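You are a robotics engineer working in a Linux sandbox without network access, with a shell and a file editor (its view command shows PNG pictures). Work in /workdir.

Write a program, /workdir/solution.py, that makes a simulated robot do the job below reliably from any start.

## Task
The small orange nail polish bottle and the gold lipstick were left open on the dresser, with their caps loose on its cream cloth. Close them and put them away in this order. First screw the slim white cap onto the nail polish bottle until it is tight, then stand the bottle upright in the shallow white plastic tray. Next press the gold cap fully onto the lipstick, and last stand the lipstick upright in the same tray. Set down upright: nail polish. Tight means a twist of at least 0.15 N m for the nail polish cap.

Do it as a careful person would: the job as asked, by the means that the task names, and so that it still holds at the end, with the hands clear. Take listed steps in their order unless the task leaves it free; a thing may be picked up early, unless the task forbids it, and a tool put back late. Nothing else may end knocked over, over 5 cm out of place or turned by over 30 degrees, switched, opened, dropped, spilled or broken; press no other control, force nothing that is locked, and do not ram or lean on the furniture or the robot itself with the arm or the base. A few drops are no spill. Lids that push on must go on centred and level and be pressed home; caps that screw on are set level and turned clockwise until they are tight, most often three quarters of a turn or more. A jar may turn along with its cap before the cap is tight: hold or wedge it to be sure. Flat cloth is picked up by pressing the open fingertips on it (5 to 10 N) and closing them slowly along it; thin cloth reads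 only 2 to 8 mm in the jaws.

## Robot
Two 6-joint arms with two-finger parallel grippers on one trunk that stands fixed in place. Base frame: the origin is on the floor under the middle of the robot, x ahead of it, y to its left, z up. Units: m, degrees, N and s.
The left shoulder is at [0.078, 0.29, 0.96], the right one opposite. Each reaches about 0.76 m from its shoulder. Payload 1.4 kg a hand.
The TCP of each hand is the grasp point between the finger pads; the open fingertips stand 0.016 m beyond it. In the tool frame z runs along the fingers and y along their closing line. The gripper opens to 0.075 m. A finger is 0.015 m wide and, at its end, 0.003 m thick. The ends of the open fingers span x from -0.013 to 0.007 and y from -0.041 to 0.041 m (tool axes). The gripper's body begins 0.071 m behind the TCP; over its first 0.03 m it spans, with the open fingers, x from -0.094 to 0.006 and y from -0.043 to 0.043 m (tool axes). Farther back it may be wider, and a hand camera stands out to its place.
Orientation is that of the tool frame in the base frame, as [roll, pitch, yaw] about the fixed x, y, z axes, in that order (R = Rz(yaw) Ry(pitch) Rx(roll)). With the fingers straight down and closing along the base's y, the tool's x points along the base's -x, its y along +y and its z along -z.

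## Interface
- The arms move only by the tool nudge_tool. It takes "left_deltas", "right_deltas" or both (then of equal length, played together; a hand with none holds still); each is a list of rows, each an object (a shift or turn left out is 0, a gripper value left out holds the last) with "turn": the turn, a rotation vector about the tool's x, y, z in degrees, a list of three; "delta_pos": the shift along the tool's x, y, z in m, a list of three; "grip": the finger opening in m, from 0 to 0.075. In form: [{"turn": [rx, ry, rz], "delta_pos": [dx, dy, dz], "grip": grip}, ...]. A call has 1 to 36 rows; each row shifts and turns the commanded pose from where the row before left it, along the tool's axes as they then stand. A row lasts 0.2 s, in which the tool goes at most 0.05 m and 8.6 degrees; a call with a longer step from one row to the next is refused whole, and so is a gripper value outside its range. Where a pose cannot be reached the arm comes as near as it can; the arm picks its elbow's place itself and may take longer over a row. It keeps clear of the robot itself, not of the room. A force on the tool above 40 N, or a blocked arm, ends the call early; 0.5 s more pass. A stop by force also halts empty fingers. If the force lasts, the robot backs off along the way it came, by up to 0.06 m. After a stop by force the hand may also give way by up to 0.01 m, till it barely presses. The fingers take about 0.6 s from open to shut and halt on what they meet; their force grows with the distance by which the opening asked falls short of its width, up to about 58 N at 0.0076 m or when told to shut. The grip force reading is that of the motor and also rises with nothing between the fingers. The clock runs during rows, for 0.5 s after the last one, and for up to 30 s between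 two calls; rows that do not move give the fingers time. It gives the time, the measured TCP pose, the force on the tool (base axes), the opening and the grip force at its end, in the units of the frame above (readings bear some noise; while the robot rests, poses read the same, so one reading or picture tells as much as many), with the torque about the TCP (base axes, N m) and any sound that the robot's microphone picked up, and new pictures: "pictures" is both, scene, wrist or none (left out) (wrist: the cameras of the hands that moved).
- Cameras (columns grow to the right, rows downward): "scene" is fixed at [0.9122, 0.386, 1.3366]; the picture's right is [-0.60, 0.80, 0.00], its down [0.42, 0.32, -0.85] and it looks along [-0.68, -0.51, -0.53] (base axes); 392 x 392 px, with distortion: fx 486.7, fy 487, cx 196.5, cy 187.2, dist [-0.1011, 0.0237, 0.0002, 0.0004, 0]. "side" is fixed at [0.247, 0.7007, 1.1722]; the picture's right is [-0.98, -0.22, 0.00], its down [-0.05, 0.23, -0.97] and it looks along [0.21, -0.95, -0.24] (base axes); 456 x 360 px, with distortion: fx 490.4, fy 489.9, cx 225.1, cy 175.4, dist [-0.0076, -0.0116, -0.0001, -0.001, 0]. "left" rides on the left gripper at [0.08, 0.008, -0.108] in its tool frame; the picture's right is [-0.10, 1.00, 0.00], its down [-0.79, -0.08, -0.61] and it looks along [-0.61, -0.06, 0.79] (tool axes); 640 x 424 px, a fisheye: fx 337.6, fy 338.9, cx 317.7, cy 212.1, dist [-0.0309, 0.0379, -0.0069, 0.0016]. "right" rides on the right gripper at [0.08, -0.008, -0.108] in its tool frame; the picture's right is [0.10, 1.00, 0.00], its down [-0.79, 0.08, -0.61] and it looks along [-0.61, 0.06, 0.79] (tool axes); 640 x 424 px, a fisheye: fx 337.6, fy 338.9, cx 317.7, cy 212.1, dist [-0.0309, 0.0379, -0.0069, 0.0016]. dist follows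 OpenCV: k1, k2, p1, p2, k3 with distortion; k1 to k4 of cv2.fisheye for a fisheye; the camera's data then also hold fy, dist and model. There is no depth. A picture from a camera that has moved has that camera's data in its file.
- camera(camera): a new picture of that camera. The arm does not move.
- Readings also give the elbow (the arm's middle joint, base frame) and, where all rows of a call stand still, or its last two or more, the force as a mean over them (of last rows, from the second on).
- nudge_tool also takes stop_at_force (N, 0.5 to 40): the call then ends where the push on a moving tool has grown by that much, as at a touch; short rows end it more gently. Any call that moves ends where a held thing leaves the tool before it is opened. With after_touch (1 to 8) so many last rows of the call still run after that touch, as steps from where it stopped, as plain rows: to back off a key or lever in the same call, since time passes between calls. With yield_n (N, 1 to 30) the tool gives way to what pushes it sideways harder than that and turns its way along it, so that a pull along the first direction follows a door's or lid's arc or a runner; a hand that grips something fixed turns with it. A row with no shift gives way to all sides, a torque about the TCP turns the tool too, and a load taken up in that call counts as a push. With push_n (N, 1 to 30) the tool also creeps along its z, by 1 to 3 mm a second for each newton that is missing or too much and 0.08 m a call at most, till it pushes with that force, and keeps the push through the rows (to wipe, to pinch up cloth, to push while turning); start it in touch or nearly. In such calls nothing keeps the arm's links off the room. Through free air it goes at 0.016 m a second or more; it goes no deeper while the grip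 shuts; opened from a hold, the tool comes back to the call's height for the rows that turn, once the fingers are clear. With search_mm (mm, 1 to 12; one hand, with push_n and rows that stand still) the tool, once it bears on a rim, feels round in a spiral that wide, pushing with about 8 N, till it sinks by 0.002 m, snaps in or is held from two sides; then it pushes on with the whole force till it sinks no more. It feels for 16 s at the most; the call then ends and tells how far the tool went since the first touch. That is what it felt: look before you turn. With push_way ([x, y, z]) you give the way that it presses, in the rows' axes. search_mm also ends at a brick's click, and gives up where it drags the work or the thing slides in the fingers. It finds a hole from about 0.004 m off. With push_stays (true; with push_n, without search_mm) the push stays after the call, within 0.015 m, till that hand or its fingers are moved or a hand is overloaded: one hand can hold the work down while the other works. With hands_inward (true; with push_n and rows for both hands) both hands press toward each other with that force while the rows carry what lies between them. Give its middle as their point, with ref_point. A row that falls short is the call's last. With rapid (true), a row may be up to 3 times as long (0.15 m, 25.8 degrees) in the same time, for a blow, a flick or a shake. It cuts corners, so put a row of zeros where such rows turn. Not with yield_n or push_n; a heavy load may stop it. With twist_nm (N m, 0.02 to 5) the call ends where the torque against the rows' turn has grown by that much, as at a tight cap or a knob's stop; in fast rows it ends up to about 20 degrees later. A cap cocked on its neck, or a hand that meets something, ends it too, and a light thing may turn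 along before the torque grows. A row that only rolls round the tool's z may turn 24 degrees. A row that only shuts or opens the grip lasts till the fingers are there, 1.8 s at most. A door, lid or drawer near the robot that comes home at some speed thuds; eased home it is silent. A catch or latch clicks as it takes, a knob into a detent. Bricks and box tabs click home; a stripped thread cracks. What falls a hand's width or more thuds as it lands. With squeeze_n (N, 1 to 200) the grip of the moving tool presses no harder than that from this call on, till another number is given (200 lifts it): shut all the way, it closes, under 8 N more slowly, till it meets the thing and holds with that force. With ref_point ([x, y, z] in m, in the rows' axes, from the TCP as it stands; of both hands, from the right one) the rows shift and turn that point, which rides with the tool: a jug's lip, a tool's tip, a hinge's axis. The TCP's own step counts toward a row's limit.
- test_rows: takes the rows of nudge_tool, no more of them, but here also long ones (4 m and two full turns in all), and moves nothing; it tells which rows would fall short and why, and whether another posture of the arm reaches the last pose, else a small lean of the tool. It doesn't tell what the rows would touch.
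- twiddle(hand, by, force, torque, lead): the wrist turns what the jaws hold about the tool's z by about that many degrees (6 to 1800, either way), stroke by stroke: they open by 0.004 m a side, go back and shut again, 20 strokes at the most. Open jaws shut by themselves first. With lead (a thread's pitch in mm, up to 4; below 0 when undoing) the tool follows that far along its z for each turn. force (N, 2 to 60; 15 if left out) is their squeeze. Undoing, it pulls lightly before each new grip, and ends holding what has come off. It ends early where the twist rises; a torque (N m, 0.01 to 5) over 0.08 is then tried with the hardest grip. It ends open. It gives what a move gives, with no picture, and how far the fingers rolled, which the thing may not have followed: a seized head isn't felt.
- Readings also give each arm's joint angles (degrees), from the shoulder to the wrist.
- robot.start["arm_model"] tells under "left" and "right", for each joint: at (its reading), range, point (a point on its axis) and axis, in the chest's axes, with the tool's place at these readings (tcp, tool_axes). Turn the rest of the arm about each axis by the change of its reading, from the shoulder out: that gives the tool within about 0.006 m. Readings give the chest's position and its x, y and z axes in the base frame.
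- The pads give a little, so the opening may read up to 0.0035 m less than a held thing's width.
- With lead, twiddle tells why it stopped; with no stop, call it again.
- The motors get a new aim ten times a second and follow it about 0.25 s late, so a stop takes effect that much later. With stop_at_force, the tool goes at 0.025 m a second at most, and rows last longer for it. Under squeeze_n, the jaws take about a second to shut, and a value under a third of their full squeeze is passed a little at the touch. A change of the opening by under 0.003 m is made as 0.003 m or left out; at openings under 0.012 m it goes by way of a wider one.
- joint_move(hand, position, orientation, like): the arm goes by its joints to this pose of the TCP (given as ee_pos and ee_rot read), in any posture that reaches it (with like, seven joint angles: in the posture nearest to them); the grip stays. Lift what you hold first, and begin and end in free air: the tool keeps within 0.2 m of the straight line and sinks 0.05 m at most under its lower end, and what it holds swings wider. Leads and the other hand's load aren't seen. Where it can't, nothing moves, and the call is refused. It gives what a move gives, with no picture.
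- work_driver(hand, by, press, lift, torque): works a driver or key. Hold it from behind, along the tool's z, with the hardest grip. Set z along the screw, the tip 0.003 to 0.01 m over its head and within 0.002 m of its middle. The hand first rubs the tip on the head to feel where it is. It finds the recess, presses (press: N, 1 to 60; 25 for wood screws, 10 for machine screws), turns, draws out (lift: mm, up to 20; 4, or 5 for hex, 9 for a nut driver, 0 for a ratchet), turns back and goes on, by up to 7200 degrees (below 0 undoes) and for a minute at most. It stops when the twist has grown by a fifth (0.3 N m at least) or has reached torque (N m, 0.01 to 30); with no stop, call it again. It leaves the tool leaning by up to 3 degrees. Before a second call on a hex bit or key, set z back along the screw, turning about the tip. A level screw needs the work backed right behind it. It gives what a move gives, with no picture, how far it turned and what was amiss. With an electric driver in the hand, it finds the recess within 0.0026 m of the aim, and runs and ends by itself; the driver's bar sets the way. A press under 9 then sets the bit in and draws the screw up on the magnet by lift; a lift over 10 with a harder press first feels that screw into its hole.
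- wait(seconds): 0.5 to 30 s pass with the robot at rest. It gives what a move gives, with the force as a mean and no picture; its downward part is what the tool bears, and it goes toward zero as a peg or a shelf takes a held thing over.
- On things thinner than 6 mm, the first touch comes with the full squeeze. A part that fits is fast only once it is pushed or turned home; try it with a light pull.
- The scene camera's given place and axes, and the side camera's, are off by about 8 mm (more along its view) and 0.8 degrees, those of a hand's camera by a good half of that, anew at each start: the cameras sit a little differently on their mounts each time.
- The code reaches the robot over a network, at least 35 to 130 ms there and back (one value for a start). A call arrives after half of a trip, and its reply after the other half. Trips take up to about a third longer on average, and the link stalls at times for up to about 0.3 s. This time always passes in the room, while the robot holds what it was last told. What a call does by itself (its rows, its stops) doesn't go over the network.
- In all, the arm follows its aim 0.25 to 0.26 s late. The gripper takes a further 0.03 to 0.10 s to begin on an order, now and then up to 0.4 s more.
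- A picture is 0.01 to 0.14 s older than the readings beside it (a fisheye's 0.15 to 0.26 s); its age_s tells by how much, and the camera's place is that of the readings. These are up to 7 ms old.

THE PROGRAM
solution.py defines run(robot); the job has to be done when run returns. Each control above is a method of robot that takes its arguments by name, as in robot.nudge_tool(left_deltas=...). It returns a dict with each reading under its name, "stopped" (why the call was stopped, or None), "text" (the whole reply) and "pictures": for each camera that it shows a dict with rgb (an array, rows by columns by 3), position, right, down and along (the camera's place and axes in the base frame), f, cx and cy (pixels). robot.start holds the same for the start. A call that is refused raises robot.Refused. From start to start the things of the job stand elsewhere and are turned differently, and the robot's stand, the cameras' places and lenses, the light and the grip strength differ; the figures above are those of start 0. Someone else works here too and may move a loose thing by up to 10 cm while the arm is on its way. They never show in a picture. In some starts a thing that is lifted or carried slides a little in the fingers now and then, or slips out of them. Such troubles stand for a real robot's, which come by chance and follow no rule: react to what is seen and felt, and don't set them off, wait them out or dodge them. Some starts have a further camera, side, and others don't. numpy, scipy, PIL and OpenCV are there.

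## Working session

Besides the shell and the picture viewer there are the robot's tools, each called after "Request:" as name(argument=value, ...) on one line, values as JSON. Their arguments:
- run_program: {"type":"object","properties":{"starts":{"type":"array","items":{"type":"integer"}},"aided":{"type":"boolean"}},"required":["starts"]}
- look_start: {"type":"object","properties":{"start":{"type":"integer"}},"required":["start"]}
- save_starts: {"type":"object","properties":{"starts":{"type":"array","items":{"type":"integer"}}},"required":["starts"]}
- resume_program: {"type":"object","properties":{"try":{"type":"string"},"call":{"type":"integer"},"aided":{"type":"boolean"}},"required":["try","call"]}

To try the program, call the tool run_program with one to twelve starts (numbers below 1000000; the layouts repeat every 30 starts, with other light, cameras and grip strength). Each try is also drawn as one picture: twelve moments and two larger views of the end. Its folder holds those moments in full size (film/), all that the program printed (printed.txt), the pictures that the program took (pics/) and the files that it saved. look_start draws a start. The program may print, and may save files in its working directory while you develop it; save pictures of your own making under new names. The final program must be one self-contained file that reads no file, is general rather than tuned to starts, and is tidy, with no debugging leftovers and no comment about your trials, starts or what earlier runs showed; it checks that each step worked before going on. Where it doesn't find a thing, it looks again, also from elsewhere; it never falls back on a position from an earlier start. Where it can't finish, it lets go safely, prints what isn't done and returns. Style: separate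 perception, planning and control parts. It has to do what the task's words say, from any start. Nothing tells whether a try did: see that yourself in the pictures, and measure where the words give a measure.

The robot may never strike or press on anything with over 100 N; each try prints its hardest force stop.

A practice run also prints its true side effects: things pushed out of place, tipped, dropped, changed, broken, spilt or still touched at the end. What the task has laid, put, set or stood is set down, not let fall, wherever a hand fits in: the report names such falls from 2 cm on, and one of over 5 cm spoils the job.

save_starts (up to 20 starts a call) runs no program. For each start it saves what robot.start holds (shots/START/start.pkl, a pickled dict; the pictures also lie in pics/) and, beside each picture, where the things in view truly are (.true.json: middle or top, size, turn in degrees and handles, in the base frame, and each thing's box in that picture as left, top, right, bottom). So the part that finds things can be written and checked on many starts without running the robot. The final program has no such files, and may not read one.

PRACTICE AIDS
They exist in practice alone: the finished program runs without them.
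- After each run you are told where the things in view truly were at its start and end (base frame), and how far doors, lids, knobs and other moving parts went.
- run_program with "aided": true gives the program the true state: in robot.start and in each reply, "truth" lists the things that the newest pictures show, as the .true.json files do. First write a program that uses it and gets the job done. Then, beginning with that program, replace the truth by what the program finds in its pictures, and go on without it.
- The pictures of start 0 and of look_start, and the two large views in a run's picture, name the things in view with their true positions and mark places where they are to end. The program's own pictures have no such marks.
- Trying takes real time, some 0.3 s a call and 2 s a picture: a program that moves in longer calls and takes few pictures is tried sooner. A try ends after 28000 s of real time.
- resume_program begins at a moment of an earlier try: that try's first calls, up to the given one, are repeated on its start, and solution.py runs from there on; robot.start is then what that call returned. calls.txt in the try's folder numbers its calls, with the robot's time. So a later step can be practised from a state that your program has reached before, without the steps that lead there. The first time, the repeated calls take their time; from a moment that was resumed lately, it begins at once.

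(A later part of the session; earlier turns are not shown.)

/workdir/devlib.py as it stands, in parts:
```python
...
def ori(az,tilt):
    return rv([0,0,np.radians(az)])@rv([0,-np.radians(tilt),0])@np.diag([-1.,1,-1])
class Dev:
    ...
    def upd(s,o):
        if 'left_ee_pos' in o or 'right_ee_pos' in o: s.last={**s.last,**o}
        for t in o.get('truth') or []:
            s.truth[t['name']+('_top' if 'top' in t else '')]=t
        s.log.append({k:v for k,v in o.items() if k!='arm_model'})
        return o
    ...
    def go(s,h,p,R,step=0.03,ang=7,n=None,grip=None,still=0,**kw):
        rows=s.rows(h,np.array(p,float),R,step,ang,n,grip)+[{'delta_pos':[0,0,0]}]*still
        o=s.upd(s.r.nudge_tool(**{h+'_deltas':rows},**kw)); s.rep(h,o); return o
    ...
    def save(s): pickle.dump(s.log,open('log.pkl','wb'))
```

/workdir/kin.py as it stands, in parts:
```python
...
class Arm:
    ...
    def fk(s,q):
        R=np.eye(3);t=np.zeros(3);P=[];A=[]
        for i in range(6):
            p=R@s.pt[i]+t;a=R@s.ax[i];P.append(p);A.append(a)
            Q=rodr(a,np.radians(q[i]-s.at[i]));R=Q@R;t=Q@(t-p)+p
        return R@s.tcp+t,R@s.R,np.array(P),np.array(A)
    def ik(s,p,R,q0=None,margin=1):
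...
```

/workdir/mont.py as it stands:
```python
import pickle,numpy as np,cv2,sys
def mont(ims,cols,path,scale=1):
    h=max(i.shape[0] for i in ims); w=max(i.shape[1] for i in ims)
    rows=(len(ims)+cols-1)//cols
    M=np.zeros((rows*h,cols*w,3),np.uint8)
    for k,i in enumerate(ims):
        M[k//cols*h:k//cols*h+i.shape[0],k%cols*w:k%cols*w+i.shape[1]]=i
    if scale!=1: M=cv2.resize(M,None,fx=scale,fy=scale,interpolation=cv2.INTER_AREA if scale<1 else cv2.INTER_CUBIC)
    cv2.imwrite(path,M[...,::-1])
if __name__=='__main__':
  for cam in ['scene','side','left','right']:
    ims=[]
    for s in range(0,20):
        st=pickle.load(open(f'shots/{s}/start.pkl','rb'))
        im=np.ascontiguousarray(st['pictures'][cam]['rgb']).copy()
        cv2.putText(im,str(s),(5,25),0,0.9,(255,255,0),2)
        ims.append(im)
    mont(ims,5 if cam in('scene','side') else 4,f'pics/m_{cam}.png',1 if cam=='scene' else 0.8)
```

Request:
run_program(starts=[0], aided=true)

```text
start 0: the program ran to its end; ended at 30 s after 33 calls; force stops 0; side effects: none; picture: runs/003_start0/film.png
truly, at the start (base frame, m): nail polish middle [0.498, 0.042, 0.824], turned 34.0 degrees; pod tray top [0.376, -0.111, 0.806], turned -146.0 degrees; lipstick middle [0.57, -0.04, 0.835], turned -131.0 degrees; pod tray middle [0.376, -0.111, 0.819], turned -146.0 degrees; music box winding key middle [0.403, -0.202, 0.842], turned to -0.0 degrees (shut 0.0, open 360.0); music box swan middle [0.474, -0.236, 0.915], turned to 0.1 degrees (shut 0.0, open 360.0); music box middle [0.476, -0.238, 0.835], turned -117.0 degrees; nail polish cap middle [0.604, 0.122, 0.818], turned -47.0 degrees; lipstick cap middle [0.672, 0.049, 0.824], turned -47.0 degrees; silk flower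 basket middle [0.598, -0.247, 0.961], turned -47.0 degrees
truly, at the end (base frame, m): nail polish middle [0.498, 0.042, 0.824], turned 34.0 degrees; lipstick middle [0.57, -0.04, 0.835], turned -131.0 degrees; nail polish cap middle [0.604, 0.122, 0.818], turned -47.0 degrees; lipstick cap middle [0.672, 0.049, 0.824], turned -47.0 degrees; pod tray middle [0.376, -0.111, 0.819], turned -146.0 degrees; lace runner middle [0.742, 0.015, 0.801], turned -47.0 degrees; china bird middle [0.794, 0.072, 0.835], turned 23.0 degrees; music box winding key middle [0.403, -0.202, 0.842], turned to -0.0 degrees (shut 0.0, open 360.0); dresser lamp knob middle [0.719, -0.055, 0.82], turned to 0.0 degrees (shut 0.0, open 90.0); music box swan middle [0.474, -0.236, 0.915], turned to 0.1 degrees (shut 0.0, open 360.0); music box middle [0.476, -0.238, 0.835], turned -117.0 degrees; gift bag middle [0.843, 0.203, 0.933], turned -59.0 degrees; dresser top right drawer middle [0.554, -0.045, 0.623], slid to 0.0 (shut 0.0, open 0.349); card box middle [0.857, 0.349, 0.897], turned -47.0 degrees; silk flower basket middle [0.598, -0.247, 0.961], turned -47.0 degrees; dresser lamp middle [0.765, -0.104, 1.031], turned -137.0 degrees
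truly, parts that move: music box winding key turns from 0 (shut) to 360 (open) degrees: -0 at the start, -0 to -0 on the way, -0 at the end; music box swan turns from 0 (shut) to 360 (open) degrees: 0.1 at the start, 0.1 to 0.1 on the way, 0.1 at the end; dresser lamp knob turns from 0 (shut) to 90 (open) degrees: 0 at the start, 0 to 0 on the way, 0 at the end; dresser top right drawer slides from 0 (shut) to 349 (open) mm: 0 at the start, 0 to 0 on the way, 0 at the end; dresser top left drawer slides from 0 (shut) to 349 (open) mm: 0 at the start, 0 to 0 on the way, 0 at the end
5 0.1435 0.8809] err mm [-0.5 -0.5 -7.1] deg [0.3 0.9 0.1] F [3.9, -1.4, -0.2] T [0.05, 0.05, 0.04] w 0.075 0.1 None
left t 14.5 p [0.553  0.1448 0.8814] err mm [-1.  -1.2 -6.6] deg [0.3 0.9 0.1] F [4.9, -1.2, -0.3] T [0.0, 0.07, 0.05] w 0.075 0.0 None
left t 15.3 p [0.5537 0.1474 0.8813] err mm [-0.3 -0.6 -6.7] deg [0.4 0.9 0.2] F [3.3, -1.1, -0.6] T [0.02, 0.03, 0.04] w 0.075 0.0 None
left t 16.2 p [0.5528 0.146  0.8813] err mm [-1.2  0.  -6.7] deg [0.4 0.9 0.1] F [4.7, -1.9, 0.3] T [0.05, 0.05, 0.03] w 0.075 0.0 None
left t 17.0 p [0.5526 0.1455 0.8812] err mm [-1.4  1.5 -6.8] deg [ 0.4  0.9 -0. ] F [0.8, 0.1, -1.0] T [0.01, 0.01, 0.0] w 0.075 0.1 None
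left t 17.8 p [0.5523 0.1444 0.8811] err mm [-1.7  2.4 -6.9] deg [ 0.4  0.9 -0.1] F [0.8, 0.8, 0.2] T [-0.01, 0.06, -0.05] w 0.075 0.0 None
left t 18.6 p [0.5518 0.143  0.8813] err mm [-2.2  3.  -6.7] deg [ 0.3  0.9 -0.2] F [-0.2, 1.2, -1.3] T [-0.01, 0.0, -0.06] w 0.075 0.1 None
left t 19.5 p [0.5531 0.1427 0.8828] err mm [-0.9  2.7 -7.2] deg [ 0.2  0.7 -0.2] F [-2.1, 0.9, -1.1] T [-0.02, -0.02, -0.04] w 0.075 0.0 None
left t 20.3 p [0.5523 0.1416 0.8826] err mm [-1.7  1.6 -9.4] deg [ 0.3  0.8 -0.2] F [-4.3, 2.0, -1.6] T [-0.03, -0.11, -0.01] w 0.075 0.1 None
left t 21.1 p [0.5521 0.1415 0.8836] err mm [ -1.9   1.5 -10.4] deg [ 0.3  0.8 -0.2] F [0.5, 0.6, -2.2] T [-0.06, -0.07, -0.04] w 0.075 0.1 None
left t 21.9 p [0.552  0.1407 0.8855] err mm [ -2.    0.7 -10.5] deg [ 0.2  0.9 -0.3] F [0.4, 0.1, -2.3] T [0.0, -0.05, -0.02] w 0.075 0.1 None
left t 22.8 p [0.5521 0.1409 0.8853] err mm [-1.9  0.9 -8.7] deg [ 0.2  0.9 -0.3] F [0.0, 0.6, -1.7] T [0.0, 0.02, 0.0] w 0.075 0.1 None
left t 23.6 p [0.5521 0.1407 0.8854] err mm [-1.9  0.7 -6.6] deg [ 0.2  0.9 -0.3] F [1.5, -0.4, -0.8] T [0.0, 0.02, -0.03] w 0.075 0.2 None
left t 24.4 p [0.5522 0.1408 0.8853] err mm [-1.8  0.8 -4.7] deg [ 0.2  0.8 -0.3] F [-0.1, 0.0, -0.9] T [0.03, 0.05, -0.03] w 0.075 0.2 None
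left t 25.2 p [0.5539 0.1409 0.886 ] err mm [-0.1  0.9 -2. ] deg [ 0.1  0.5 -0.3] F [3.4, -1.4, 1.0] T [0.01, 0.05, 0.01] w 0.075 0.0 None
left t 26.2 p [0.5648 0.1376 0.8616] err mm [0.8 1.6 8.6] deg [-0.2 -0.6 -0.2] F [-0.9, 1.6, 1.7] T [0.05, 0.09, -0.03] w 0.075 0.1 None
right t 28.5 p [ 0.3815 -0.05    0.9783] err mm [ 1.5  0.  -1.7] deg [-0.2  0.3 -0.3] F [2.9, 3.8, 2.3] T [-0.11, 0.07, -0.07] w 0.075 0.1 None
right t 30.1 p [0.4639 0.0152 0.9056] err mm [-4.1 -1.8  1.6] deg [-0.4  0.3 -0.6] F [-7.6, -5.0, -0.2] T [-0.05, 0.0, -0.06] w 0.075 0.1 None
```

```bash
cd /workdir/runs/003_start0; ls . pics film; head -c 5000 printed.txt; echo; head -5 calls.txt | cut -c1-400
```

```text
.:
calls.txt
film
film.png
log.pkl
pics
printed.txt
solution.py

film:
00_0s.png
01_5s.png
02_5s.png
03_10s.png
04_16s.png
05_16s.png
06_22s.png
07_22s.png
08_26s.png
09_30s.png
10_30s.png
11_30s.png

pics:
000_left.json
000_left.png
000_right.json
000_right.png
000_scene.json
000_scene.png
000_side.json
000_side.png
001_left.json
001_left.png
004_left.json
004_left.png
006_left.json
006_left.png
034_left.json
034_left.png
034_scene.json
034_scene.png
035_right.json
035_right.png
036_right.json
036_right.png
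036_scene.json
036_scene.png
037_side.json
037_side.png
/workdir/runs/003_start0 ['Refused', 'start']
dict_keys(['nail polish', 'pod tray_top', 'lipstick', 'pod tray', 'music box winding key', 'music box swan', 'music box', 'nail polish cap', 'lipstick cap', 'silk flower basket'])
left t 1.9 p [0.4517 0.1688 0.9583] err mm [ 1.7 -1.2  8.3] deg [ 0.  -0.4  0.1] F [3.8, -2.3, 2.3] T [0.12, 0.06, 0.08] w 0.075 0.1 None
t: 1.9
left_ee_pos: [0.4517, 0.1688, 0.9583]
left_ee_rot: [179.8, 35.4, 160.0]
left_ft_force: [3.8, -2.3, 2.3]
left_torque: [0.12, 0.06, 0.08]
left_width: 0.075
left_grip_force: 0.1
left_joint angles: [18.3, 8.9, 0.0, 104.3, 31.4, 89.2, -1.3]
left_elbow: [0.1181, 0.281, 1.2209]
right_ee_pos: [0.2524, -0.1043, 1.0234]
right_ee_rot: [-179.1, -0.3, -179.7]
right_ft_force: [-0.1, -0.5, 0.4]
right_torque: [-0.03, 0.02, -0.03]
right_width: 0.075
right_grip_force: 0.0
right_joint angles: [39.9, 9.0, 0.0, 85.0, 86.7, 90.5, 39.7]
right_elbow: [0.107, -0.2599, 1.221]
left joints allow a turn about the tool's z of: [120.0, -120.0]
chest position: [-0.0001, 0.0002, 0.9601]
chest axes: [[1.0, 0.0, 0.0], [0.0, 1.0, 0.0], [0.0, 0.0, 1.0]]
dict_keys(['stopped', 'text', 't', 'left_ee_pos', 'left_ee_rot', 'left_ft_force', 'left_torque', 'left_width', 'left_grip_force', 'left_joint angles', 'left_elbow', 'right_ee_pos', 'right_ee_rot', 'right_ft_force', 'right_torque', 'right_width', 'right_grip_force', 'right_joint angles', 'right_elbow', "left joints allow a turn about the tool's z of", 'chest position', 'chest axes', 'truth', 'pictures'])
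left t 2.7 p [0.4517 0.1692 0.9579] err mm [ 1.7 -0.8  7.9] deg [-0.1 -0.4  0.1] F [-0.1, -1.4, 1.9] T [0.03, 0.01, 0.0] w 0.075 0.1 None
left t 3.6 p [0.4517 0.1692 0.9579] err mm [ 1.7 -0.8  7.9] deg [-0.1 -0.4  0.1] F [-0.6, -0.6, 2.1] T [0.02, 0.05, 0.02] w 0.075 0.1 None
left t 5.2 p [0.5504 0.138  0.8899] err mm [-3.6 -2.   1.9] deg [0.1 0.4 0.2] F [-7.7, 3.0, -0.9] T [-0.02, 0.05, 0.08] w 0.075 0.0 None
taken
dict_keys(['stopped', 'text', 'taken', 'truth', 'pictures'])
left t 6.1 p [0.5528 0.1373 0.8901] err mm [-3.2 -2.7  2.1] deg [0.1 0.3 0.2] F [-4.9, 0.1, -0.1] T [-0.02, 0.03, 0.03] w 0.075 0.1 None
left t 7.2 p [0.556  0.1385 0.8907] err mm [-2.  -1.5  2.7] deg [ 0.   0.  -0.1] F [-0.1, -1.2, 0.5] T [0.01, 0.06, 0.08] w 0.075 0.1 None
left t 8.0 p [0.5575 0.1387 0.8903] err mm [-2.5 -1.3  2.3] deg [ 0.  0. -0.] F [-4.9, 0.3, 0.4] T [-0.01, 0.05, 0.03] w 0.075 0.0 None
left t 8.8 p [0.5605 0.1391 0.891 ] err mm [-1.5 -0.9  3. ] deg [-0.  -0.3  0.2] F [-4.8, 1.7, 0.0] T [0.0, -0.03, 0.07] w 0.075 0.1 None
left t 9.6 p [0.5606 0.1394 0.8911] err mm [ 0.6 -0.6  3.1] deg [-0.  -0.3  0.2] F [-1.7, 0.3, -0.1] T [0.02, 0.03, 0.04] w 0.075 0.1 None
left t 10.4 p [0.5597 0.1392 0.89  ] err mm [ 1.7 -0.8  2. ] deg [ 0.  -0.2  0.2] F [1.9, -1.7, 0.4] T [0.04, 0.03, 0.02] w 0.075 0.1 None
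left t 11.3 p [0.5564 0.139  0.8863] err mm [ 0.4 -1.  -1.7] deg [ 0.1  0.3 -0. ] F [6.5, -2.0, 0.3] T [0.02, 0.12, 0.03] w 0.075 0.0 None
left t 12.1 p [0.5547 0.1399 0.8839] err mm [ 0.7 -0.1 -4.1] deg [ 0.2  0.6 -0. ] F [4.9, -1.7, -0.3] T [0.03, 0.02, -0.03] w 0.075 0.1 None
left t 12.9 p [0.5543 0.141  0.883 ] err mm [ 0.3 -1.  -5. ] deg [0.3 0.8 0.1] F [4.9, -2.4, 0.6] T [0.01, 0.0, 0.05] w 0.075 0.1 None
left t 13.7 p [0.5535 0.1435 0.8809] err mm [-0.5 -0.5 -7.1] deg [0.3 0.9 0.1] F [3.9, -1.4, -0.2] T [0.05, 0.05, 0.04] w 0.075 0.1 None
left t 14.5 p [0.553  0.1448 0.8814] err mm [-1.  -1.2 -6.6] deg [0.3 0.9 0.1] F [4.9, -1.2, -0.3] T [0.0, 0.07, 0.05] w 0.075 0.0 None
left t 15.3 p [0.5537 0.1474 0.8813] err mm [-0.3 -0.6 -6.7] deg [0.4 0.9 0.2] F [3.3, -1.1, -0.6] T [0.02, 0.03, 0.04] w 0.075 0.0 None
left t 16.2 p [0.5528 0.146  0.8813] err mm [-1.2  0.  -6.7] deg [0.4 0.9 0.1] F [4.7, -1.9, 0.3] T [0.05, 0.05, 0.03] w 0.075 0.0 None
left t 17.0 p [0.5526 0.1455 0.8812] err mm [-1.4  1.5 -6.8] deg [ 0.4  0.9 -0. ] F [0.8, 0.1, -1.0] T [0.01, 0.01, 0.0] w 0.075 0.1 None
left t 17.8 p [0.5523 0.1444 0.8811] err mm [-1.7  2.4 -6.9] deg [ 0.4  0.9 -0.1] F [0.8, 0.8, 0.2] T [-0.01, 0.06, -0.05] w 0.075 0.0 None
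left t 18.6 p [0.5518 0.143  0.8813] err mm [-2.2  3.  -6.7] deg [ 0.3  0.9 -0.2] F [-0.2, 1.2, -1.3] T [-0.01, 0.0, -0.06] w 0.075 0.1 None
left t 19.5 p [0.5531 0.1427 0.8828] err mm [-0.9  2.7 -7.2] deg [ 0.2  0.7 -0.2] F [-2.1, 0.9, -1.1] T [-0.02, -0.02, -0.04] w 0.075 0.0 None
left t 20.3 p [0.5523 0.1416 0.8826] err mm [-1.7  1.6 -9.4] deg [ 0.3  0.8 -0.2] F [-4.3, 2.0, -1.6] T [-0.03, -0.11, -0.01] w 0.075 0.1 None
left t 21.1 p [0.5521 0.1415 0.8836] err mm [ -1.9   1.5 -10.4] deg [ 0.3  0.8 -0.2] F [0.5, 0.6, -2.2] T [-0.06, -0.07, -0.04] w 0.075 0.1 None
left t 21.9 p [0.552  0.1407 0.8855] err mm [ -2.    0.7 -10.5] deg [ 0.2  0.9 -0.3] F [0.4, 0.1, -2.3] T [0.0, -0.05, -0.02] w 0.075 0.1 None
left t 22.8 p [0.5521 0.1409 0.8853] err mm [-1.9  0.9 -8.7] deg [ 0.2  0.9 -0.3] F [0.0, 0.6, -1.7] T [0.0, 0.02, 0.0] w 0.075 0.1 None
left t 23.6 p [0.5521 0.1407 0.8854] err mm [-1.9  0.7 -6.6] deg [ 0.2  0.9 -0.3] F [1.5, -0.4,
1 1.9 s nudge_tool
2 2.7 s nudge_tool
3 3.6 s nudge_tool
4 5.2 s nudge_tool
5 5.3 s camera
```

View /workdir/runs/003_start0/film.png

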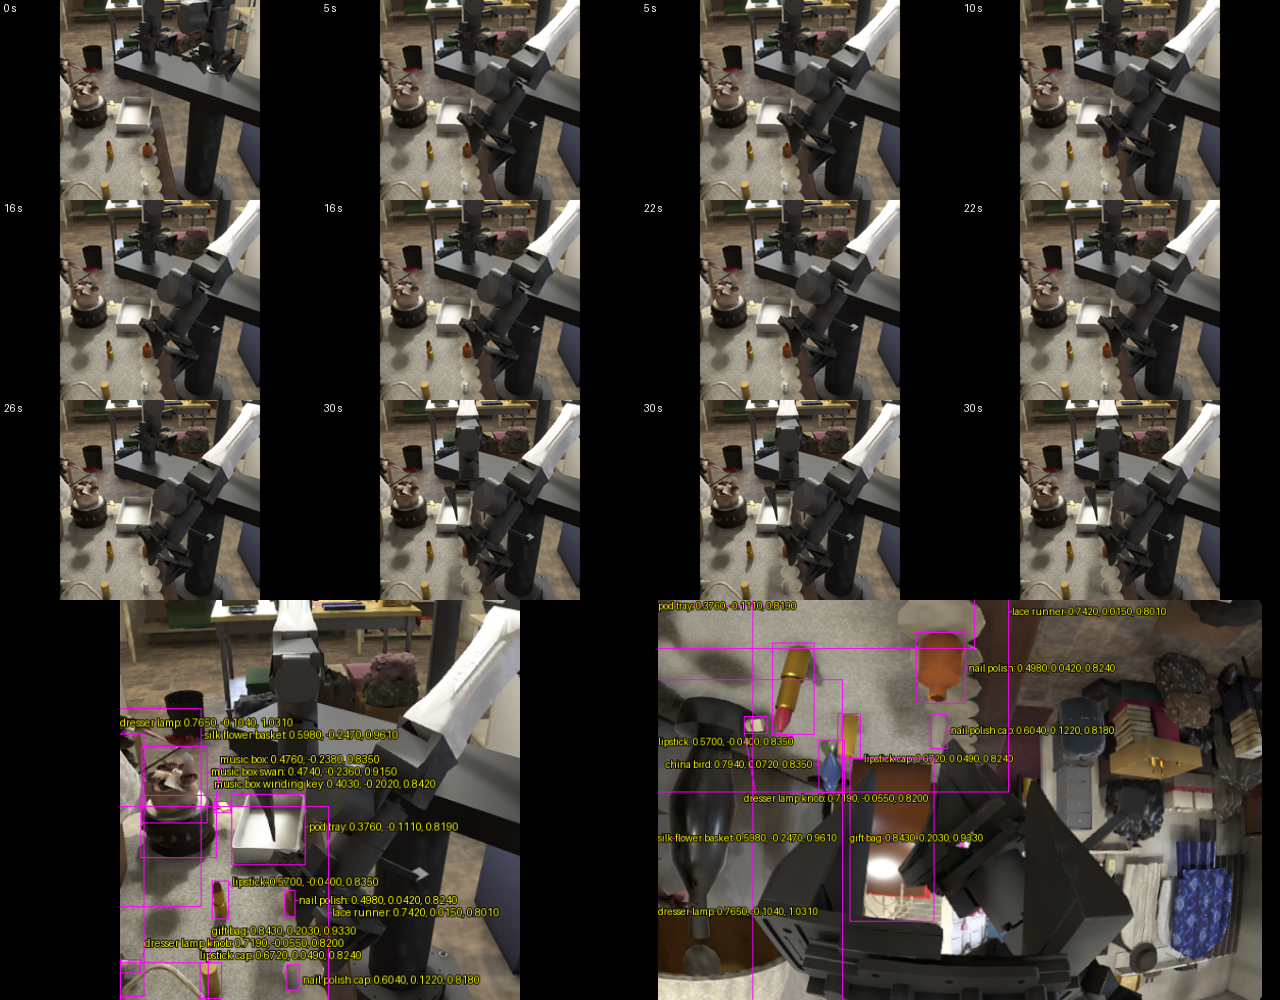

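```bash
cd /workdir; cat > show.py <<'E'
import sys,cv2,numpy as np
from mont import mont
# usage: show.py out cols scale crop(x0,y0,x1,y1 | -) files...
out,cols,scale,crop=sys.argv[1:5]
ims=[]
for f in sys.argv[5:]:
    im=cv2.imread(f)[...,::-1]
    if 'left' in f or 'right' in f: im=im[::-1,::-1]
    if crop!='-':
        x0,y0,x1,y1=map(int,crop.split(',')); im=im[y0:y1,x0:x1]
    im=cv2.resize(np.ascontiguousarray(im),None,fx=float(scale),fy=float(scale),interpolation=cv2.INTER_CUBIC if float(scale)>=1 else cv2.INTER_AREA)
    cv2.putText(im,f.split('/')[-1][:-4],(3,14),0,0.5,(255,255,0),1)
    ims.append(im)
mont(ims,int(cols),out)
E
P=runs/003_start0/pics; python3 show.py pics/a.png 2 1.25 - $P/001_left.png $P/004_left.png $P/034_left.png $P/036_right.png
```

```text
(no output)
```

View /workdir/pics/a.png

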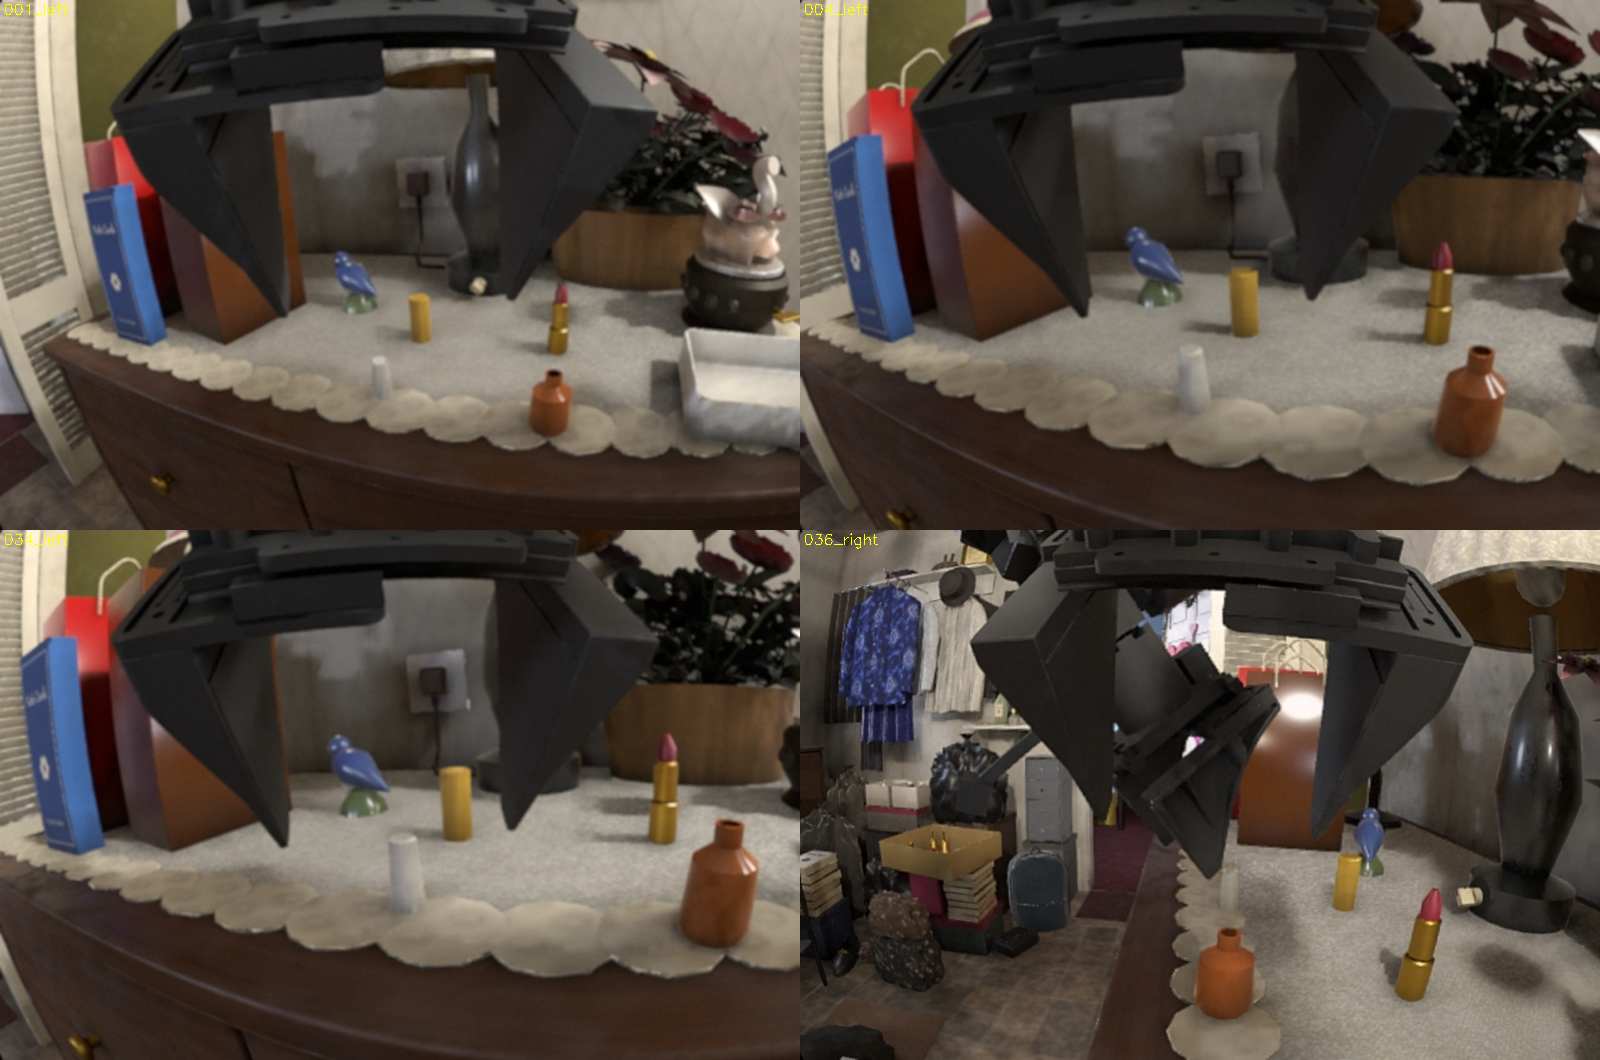

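```bash
cd /workdir; P=runs/003_start0/pics; python3 show.py pics/a.png 1 4 280,150,620,350 $P/034_left.png; python3 show.py pics/b.png 1 4 280,230,620,400 $P/036_right.png; python3 -c "
import cv2,numpy as np
cv2.imwrite('pics/a.png',np.vstack([cv2.imread('pics/a.png'),cv2.imread('pics/b.png')]))"; python3 - <<'E'
import pickle
L=pickle.load(open('/workdir/runs/003_start0/log.pkl','rb'))
for t in L[-1]['truth']: print(t)
E
```

```text
{'name': 'nail polish', 'centre': [0.498, 0.042, 0.824], 'size': [0.031, 0.029, 0.044], 'yaw': 34.0, 'tilt': 0, 'foot_top_z': [0.802, 0.846]}
{'name': 'lipstick', 'centre': [0.57, -0.04, 0.835], 'size': [0.019, 0.019, 0.066], 'yaw': -131.0, 'tilt': 0, 'foot_top_z': [0.802, 0.868]}
{'name': 'nail polish cap', 'centre': [0.604, 0.122, 0.818], 'size': [0.016, 0.016, 0.034], 'yaw': -47.0, 'tilt': 0, 'foot_top_z': [0.802, 0.835]}
{'name': 'lipstick cap', 'centre': [0.672, 0.049, 0.824], 'size': [0.02, 0.02, 0.046], 'yaw': -47.0, 'tilt': 0, 'foot_top_z': [0.802, 0.847]}
{'name': 'pod tray', 'centre': [0.376, -0.111, 0.819], 'size': [0.17, 0.11, 0.035], 'yaw': -146.0, 'tilt': 0, 'foot_top_z': [0.802, 0.837]}
{'name': 'lace runner', 'centre': [0.742, 0.015, 0.801], 'size': [0.415, 0.895, 0.002], 'yaw': -47.0, 'tilt': 0, 'foot_top_z': [0.8, 0.802]}
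{'name': 'china bird', 'centre': [0.794, 0.072, 0.835], 'size': [0.075, 0.044, 0.067], 'yaw': 23.0, 'tilt': 0, 'foot_top_z': [0.802, 0.869]}
{'name': 'music box winding key', 'centre': [0.403, -0.202, 0.842], 'handles': [[0.402, -0.201, 0.842]], 'moves': 'turns', 'axis': [0.89, -0.45, 0.0], 'pivot': [0.419, -0.21, 0.842], 'now': -0.0, 'shut_open': [0.0, 360.0]}
{'name': 'dresser lamp knob', 'centre': [0.719, -0.055, 0.82], 'handles': [[0.715, -0.051, 0.82]], 'moves': 'turns', 'axis': [0.68, -0.73, 0.0], 'pivot': [0.727, -0.063, 0.82], 'now': 0.0, 'shut_open': [0.0, 90.0]}
{'name': 'music box swan', 'centre': [0.474, -0.236, 0.915], 'moves': 'turns', 'axis': [0.0, 0.0, 1.0], 'pivot': [0.476, -0.238, 0.872], 'now': 0.1, 'shut_open': [0.0, 360.0]}
{'name': 'music box', 'centre': [0.476, -0.238, 0.835], 'size': [0.124, 0.124, 0.066], 'yaw': -117.0, 'tilt': 0, 'foot_top_z': [0.802, 0.868]}
{'name': 'gift bag', 'centre': [0.843, 0.203, 0.933], 'size': [0.135, 0.122, 0.263], 'yaw': -59.0, 'tilt': 0, 'foot_top_z': [0.802, 1.064]}
{'name': 'dresser top right drawer', 'centre': [0.554, -0.045, 0.623], 'handles': [[0.435, 0.082, 0.658]], 'moves': 'slides', 'axis': [-0.68, 0.73, 0.0], 'now': 0.0, 'shut_open': [0.0, 0.349]}
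{'name': 'card box', 'centre': [0.857, 0.349, 0.897], 'size': [0.03, 0.08, 0.19], 'yaw': -47.0, 'tilt': 0, 'foot_top_z': [0.802, 0.992]}
{'name': 'silk flower basket', 'centre': [0.598, -0.247, 0.961], 'size': [0.287, 0.382, 0.32], 'yaw': -47.0, 'tilt': 0, 'foot_top_z': [0.802, 1.121]}
{'name': 'dresser lamp', 'centre': [0.765, -0.104, 1.031], 'size': [0.256, 0.25, 0.458], 'yaw': -137.0, 'tilt': 0, 'foot_top_z': [0.801, 1.26]}
```

View /workdir/pics/a.png

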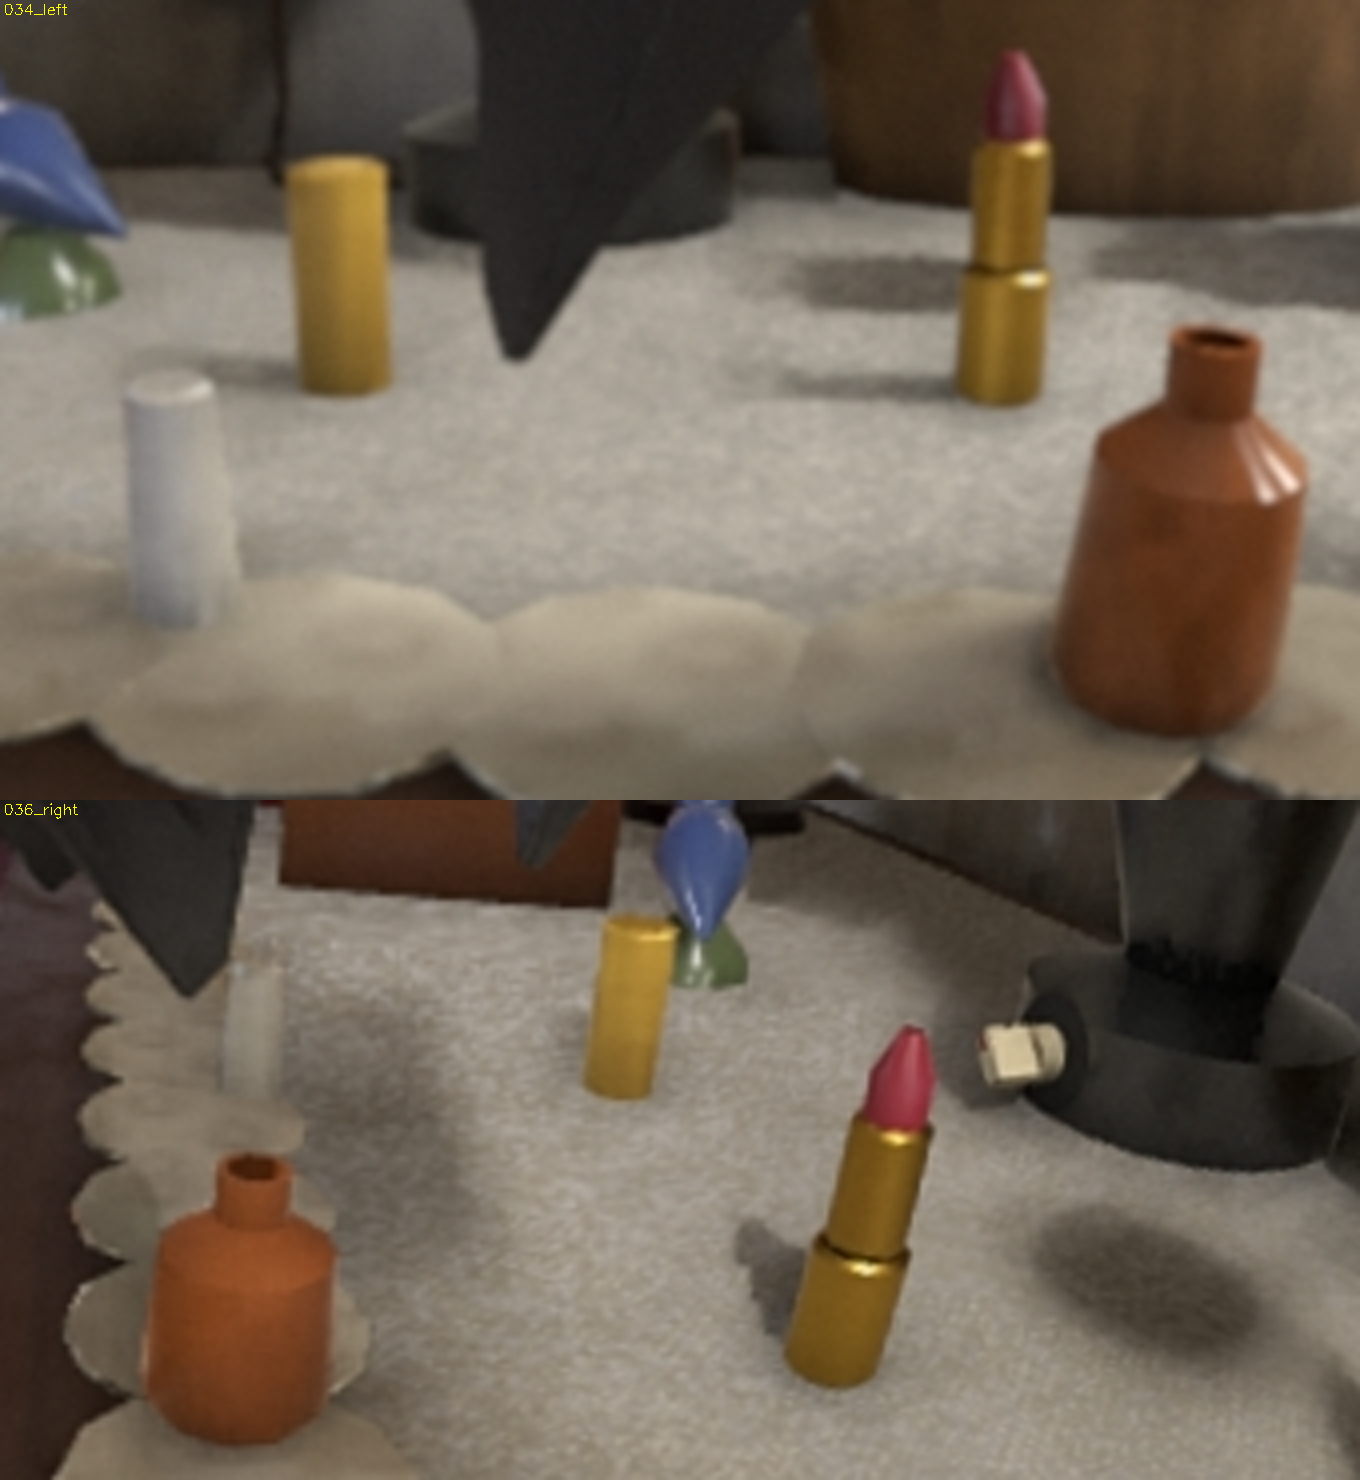

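```bash
cd /workdir; cat > exp.py <<'E'
def run(robot):
    d=Dev(robot); A=Arm(robot.start,'left')
    def note(tag): d.log[-1]['cmd']=d.cmd['left']; d.log[-1]['tag']=tag
    d.rep=lambda h,o:None
    d.go('left',[0.45,0.17,0.97],ori(-20,35)); note('a')
    p0=np.array([0.52,0.08,0.93]); R0=ori(-25,45)
    d.go('left',p0,R0); note('a')
    q0=A.ik(p0,R0)[0]; q=q0.copy()
    for j,st in enumerate([0.15,0.4,0.4,0.5,0.5,0.5]):
        for sg in [1]*6+[-1]*10+[1]*4:
            q[j]+=sg*st
            p,R=A.fk(q)[:2]; d.go('left',p,R); note(f'j{j}')
    for k in range(4):
        d.upd(robot.wait(seconds=1)); note('wait')
    d.save()
E
(cat devlib.py; sed -n '/^def rodr/,/^def ori/p' kin.py | head -n -1; cat exp.py) > solution.py
```

```text
(no output)
```

Request:
run_program(starts=[0,1])

```text
start 0: the program ran to its end; ended at 110 s after 126 calls; force stops 0; side effects: none; picture: runs/004_start0/film.png
truly, at the start (base frame, m): nail polish middle [0.498, 0.042, 0.824], turned 34.0 degrees; pod tray top [0.376, -0.111, 0.806], turned -146.0 degrees; lipstick middle [0.57, -0.04, 0.835], turned -131.0 degrees; pod tray middle [0.376, -0.111, 0.819], turned -146.0 degrees; music box winding key middle [0.403, -0.202, 0.842], turned to -0.0 degrees (shut 0.0, open 360.0); music box swan middle [0.474, -0.236, 0.915], turned to 0.1 degrees (shut 0.0, open 360.0); music box middle [0.476, -0.238, 0.835], turned -117.0 degrees; nail polish cap middle [0.604, 0.122, 0.818], turned -47.0 degrees; lipstick cap middle [0.672, 0.049, 0.824], turned -47.0 degrees; silk flower basket middle [0.598, -0.247, 0.961], turned -47.0 degrees
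truly, at the end (base frame, m): nail polish middle [0.498, 0.042, 0.824], turned 34.0 degrees; pod tray top [0.376, -0.111, 0.806], turned -146.0 degrees; lipstick middle [0.57, -0.04, 0.835], turned -131.0 degrees; nail polish cap middle [0.604, 0.122, 0.818], turned -47.0 degrees; lipstick cap middle [0.672, 0.049, 0.824], turned -47.0 degrees; pod tray middle [0.376, -0.111, 0.819], turned -146.0 degrees; music box winding key middle [0.403, -0.202, 0.842], turned to -0.0 degrees (shut 0.0, open 360.0); dresser lamp knob middle [0.719, -0.055, 0.82], turned to 0.0 degrees (shut 0.0, open 90.0); lace runner middle [0.742, 0.015, 0.801], turned -47.0 degrees; music box swan middle [0.474, -0.236, 0.915], turned to 0.1 degrees (shut 0.0, open 360.0); china bird middle [0.794, 0.072, 0.835], turned 23.0 degrees; music box middle [0.476, -0.238, 0.835], turned -117.0 degrees; dresser top right drawer middle [0.554, -0.045, 0.623], slid to 0.0 (shut 0.0, open 0.349); gift bag middle [0.843, 0.203, 0.933], turned -59.0 degrees; dresser lamp middle [0.765, -0.104, 1.031], turned -137.0 degrees; silk flower basket middle [0.598, -0.247, 0.961], turned -47.0 degrees
truly, parts that move: music box winding key turns from 0 (shut) to 360 (open) degrees: -0 at the start, -0 to -0 on the way, -0 at the end; music box swan turns from 0 (shut) to 360 (open) degrees: 0.1 at the start, 0.1 to 0.1 on the way, 0.1 at the end; dresser lamp knob turns from 0 (shut) to 90 (open) degrees: 0 at the start, 0 to 0 on the way, 0 at the end; dresser top right drawer slides from 0 (shut) to 349 (open) mm: 0 at the start, 0 to 0 on the way, 0 at the end

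start 1: the program ran to its end; ended at 112 s after 126 calls; force stops 0; side effects: none; picture: runs/004_start1/film.png
truly, at the start (base frame, m): nail polish middle [0.477, -0.027, 0.824], turned 153.0 degrees; pod tray top [0.383, -0.135, 0.806], turned 42.0 degrees; lipstick middle [0.569, -0.102, 0.835], turned -48.0 degrees; music box winding key middle [0.386, -0.238, 0.842], turned to -0.0 degrees (shut 0.0, open 360.0); music box swan middle [0.456, -0.275, 0.915], turned to 0.1 degrees (shut 0.0, open 360.0); pod tray middle [0.383, -0.135, 0.819], turned 42.0 degrees; music box middle [0.457, -0.276, 0.835], turned -118.0 degrees; silk flower basket middle [0.58, -0.288, 0.961], turned -48.0 degrees; nail polish cap middle [0.593, 0.081, 0.818], turned -48.0 degrees; lipstick cap middle [0.66, 0.007, 0.824], turned -48.0 degrees
truly, at the end (base frame, m): nail polish middle [0.477, -0.027, 0.824], turned 153.0 degrees; pod tray top [0.383, -0.135, 0.806], turned 42.0 degrees; lipstick middle [0.569, -0.102, 0.835], turned -48.0 degrees; nail polish cap middle [0.593, 0.081, 0.818], turned -48.0 degrees; lipstick cap middle [0.66, 0.007, 0.824], turned -48.0 degrees; music box winding key middle [0.386, -0.238, 0.842], turned to -0.0 degrees (shut 0.0, open 360.0); music box swan middle [0.456, -0.275, 0.915], turned to 0.1 degrees (shut 0.0, open 360.0); pod tray middle [0.383, -0.135, 0.819], turned 42.0 degrees; lace runner middle [0.729, -0.029, 0.801], turned -48.0 degrees; music box middle [0.457, -0.276, 0.835], turned -118.0 degrees; dresser lamp knob middle [0.704, -0.098, 0.82], turned to 0.0 degrees (shut 0.0, open 90.0); china bird middle [0.782, 0.027, 0.835], turned 22.0 degrees; gift bag middle [0.834, 0.157, 0.933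], turned -60.0 degrees; dresser top right drawer middle [0.54, -0.085, 0.623], slid to 0.0 (shut 0.0, open 0.349); dresser lamp middle [0.749, -0.148, 1.031], turned -138.0 degrees; silk flower basket middle [0.58, -0.288, 0.961], turned -48.0 degrees
truly, parts that move: music box winding key turns from 0 (shut) to 360 (open) degrees: -0 at the start, -0 to -0 on the way, -0 at the end; music box swan turns from 0 (shut) to 360 (open) degrees: 0.1 at the start, 0.1 to 0.1 on the way, 0.1 at the end; dresser lamp knob turns from 0 (shut) to 90 (open) degrees: 0 at the start, 0 to 0 on the way, 0 at the end; dresser top right drawer slides from 0 (shut) to 349 (open) mm: 0 at the start, 0 to 0 on the way, 0 at the end
```

```bash
cd /workdir; python3 -c "import matplotlib" 2>&1; cat > plot.py <<'E'
import numpy as np,cv2
COL=[(200,0,0),(0,0,220),(0,150,0),(200,0,200),(0,150,200),(100,100,100)]
def panel(series,title='',w=640,h=200,xs=None,dots=True):
    im=np.full((h,w,3),255,np.uint8); al=np.concatenate([np.asarray(s,float) for s in series]); lo,hi=np.nanmin(al),np.nanmax(al); hi+=1e-9
    for k,s in enumerate(series):
        x=np.arange(len(s)) if xs is None else np.asarray(xs[k],float)
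        xa=x if xs is None else np.concatenate(xs)
        P=np.c_[45+(x-xa.min())/(np.ptp(xa)+1e-9)*(w-55),h-15-(np.asarray(s)-lo)/(hi-lo)*(h-35)].astype(np.int32)
        cv2.polylines(im,[P],False,COL[k%6],1,cv2.LINE_AA)
        if dots:
            for p in P: cv2.circle(im,tuple(p),2,COL[k%6],-1)
    cv2.putText(im,title+f' x:{xa.min():.4g}..{xa.max():.4g}',(60,12),0,0.45,(0,0,0),1); cv2.putText(im,f'{hi:.2f}',(0,25),0,0.4,(0,0,0),1); cv2.putText(im,f'{lo:.2f}',(0,h-12),0,0.4,(0,0,0),1)
    return im
E
python3 - <<'E'
from kin import *
from plot import panel
from mont import mont
np.set_printoptions(precision=2,suppress=True,linewidth=200)
ims=[[],[]]
for s in (0,1):
    st=pickle.load(open(f'shots/{s}/start.pkl','rb')); A=Arm(st,'left')
    L=[l for l in pickle.load(open(f'runs/004_start{s}/log.pkl','rb')) if 'cmd' in l][1:]
    QC=[];QM=[];QJ=[]
    for l in L:
        qj=np.array(l['left_joint angles'])[[0,1,3,4,5,6]]
        p=np.array(l['left_ee_pos']);R=Rot.from_euler('xyz',l['left_ee_rot'],degrees=True).as_matrix()
        QC.append(A.ik(*l['cmd'],qj)[0]);QM.append(A.ik(p,R,qj+0.5)[0]);QJ.append(qj)
    QC,QM,QJ=map(np.array,(QC,QM,QJ))
    print('ik-joint',(QM-QJ).mean(0),(QM-QJ).std(0))
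    for j in range(6): ims[s].append(panel([QC[:,j],QM[:,j],QJ[:,j]],f'start {s} j{j}',w=800,h=190))
mont([i for p in zip(*ims) for i in p],2,'pics/a.png')
E
```

```text
Traceback (most recent call last):
  File "<string>", line 1, in <module>
    import matplotlib
ModuleNotFoundError: No module named 'matplotlib'
ik-joint [ 0.02  0.05 -0.03 -0.01  0.01  0.01] [0.03 0.04 0.06 0.06 0.05 0.04]
ik-joint [ 0.   -0.   -0.06  0.04  0.01  0.01] [0.04 0.04 0.06 0.07 0.06 0.04]
```

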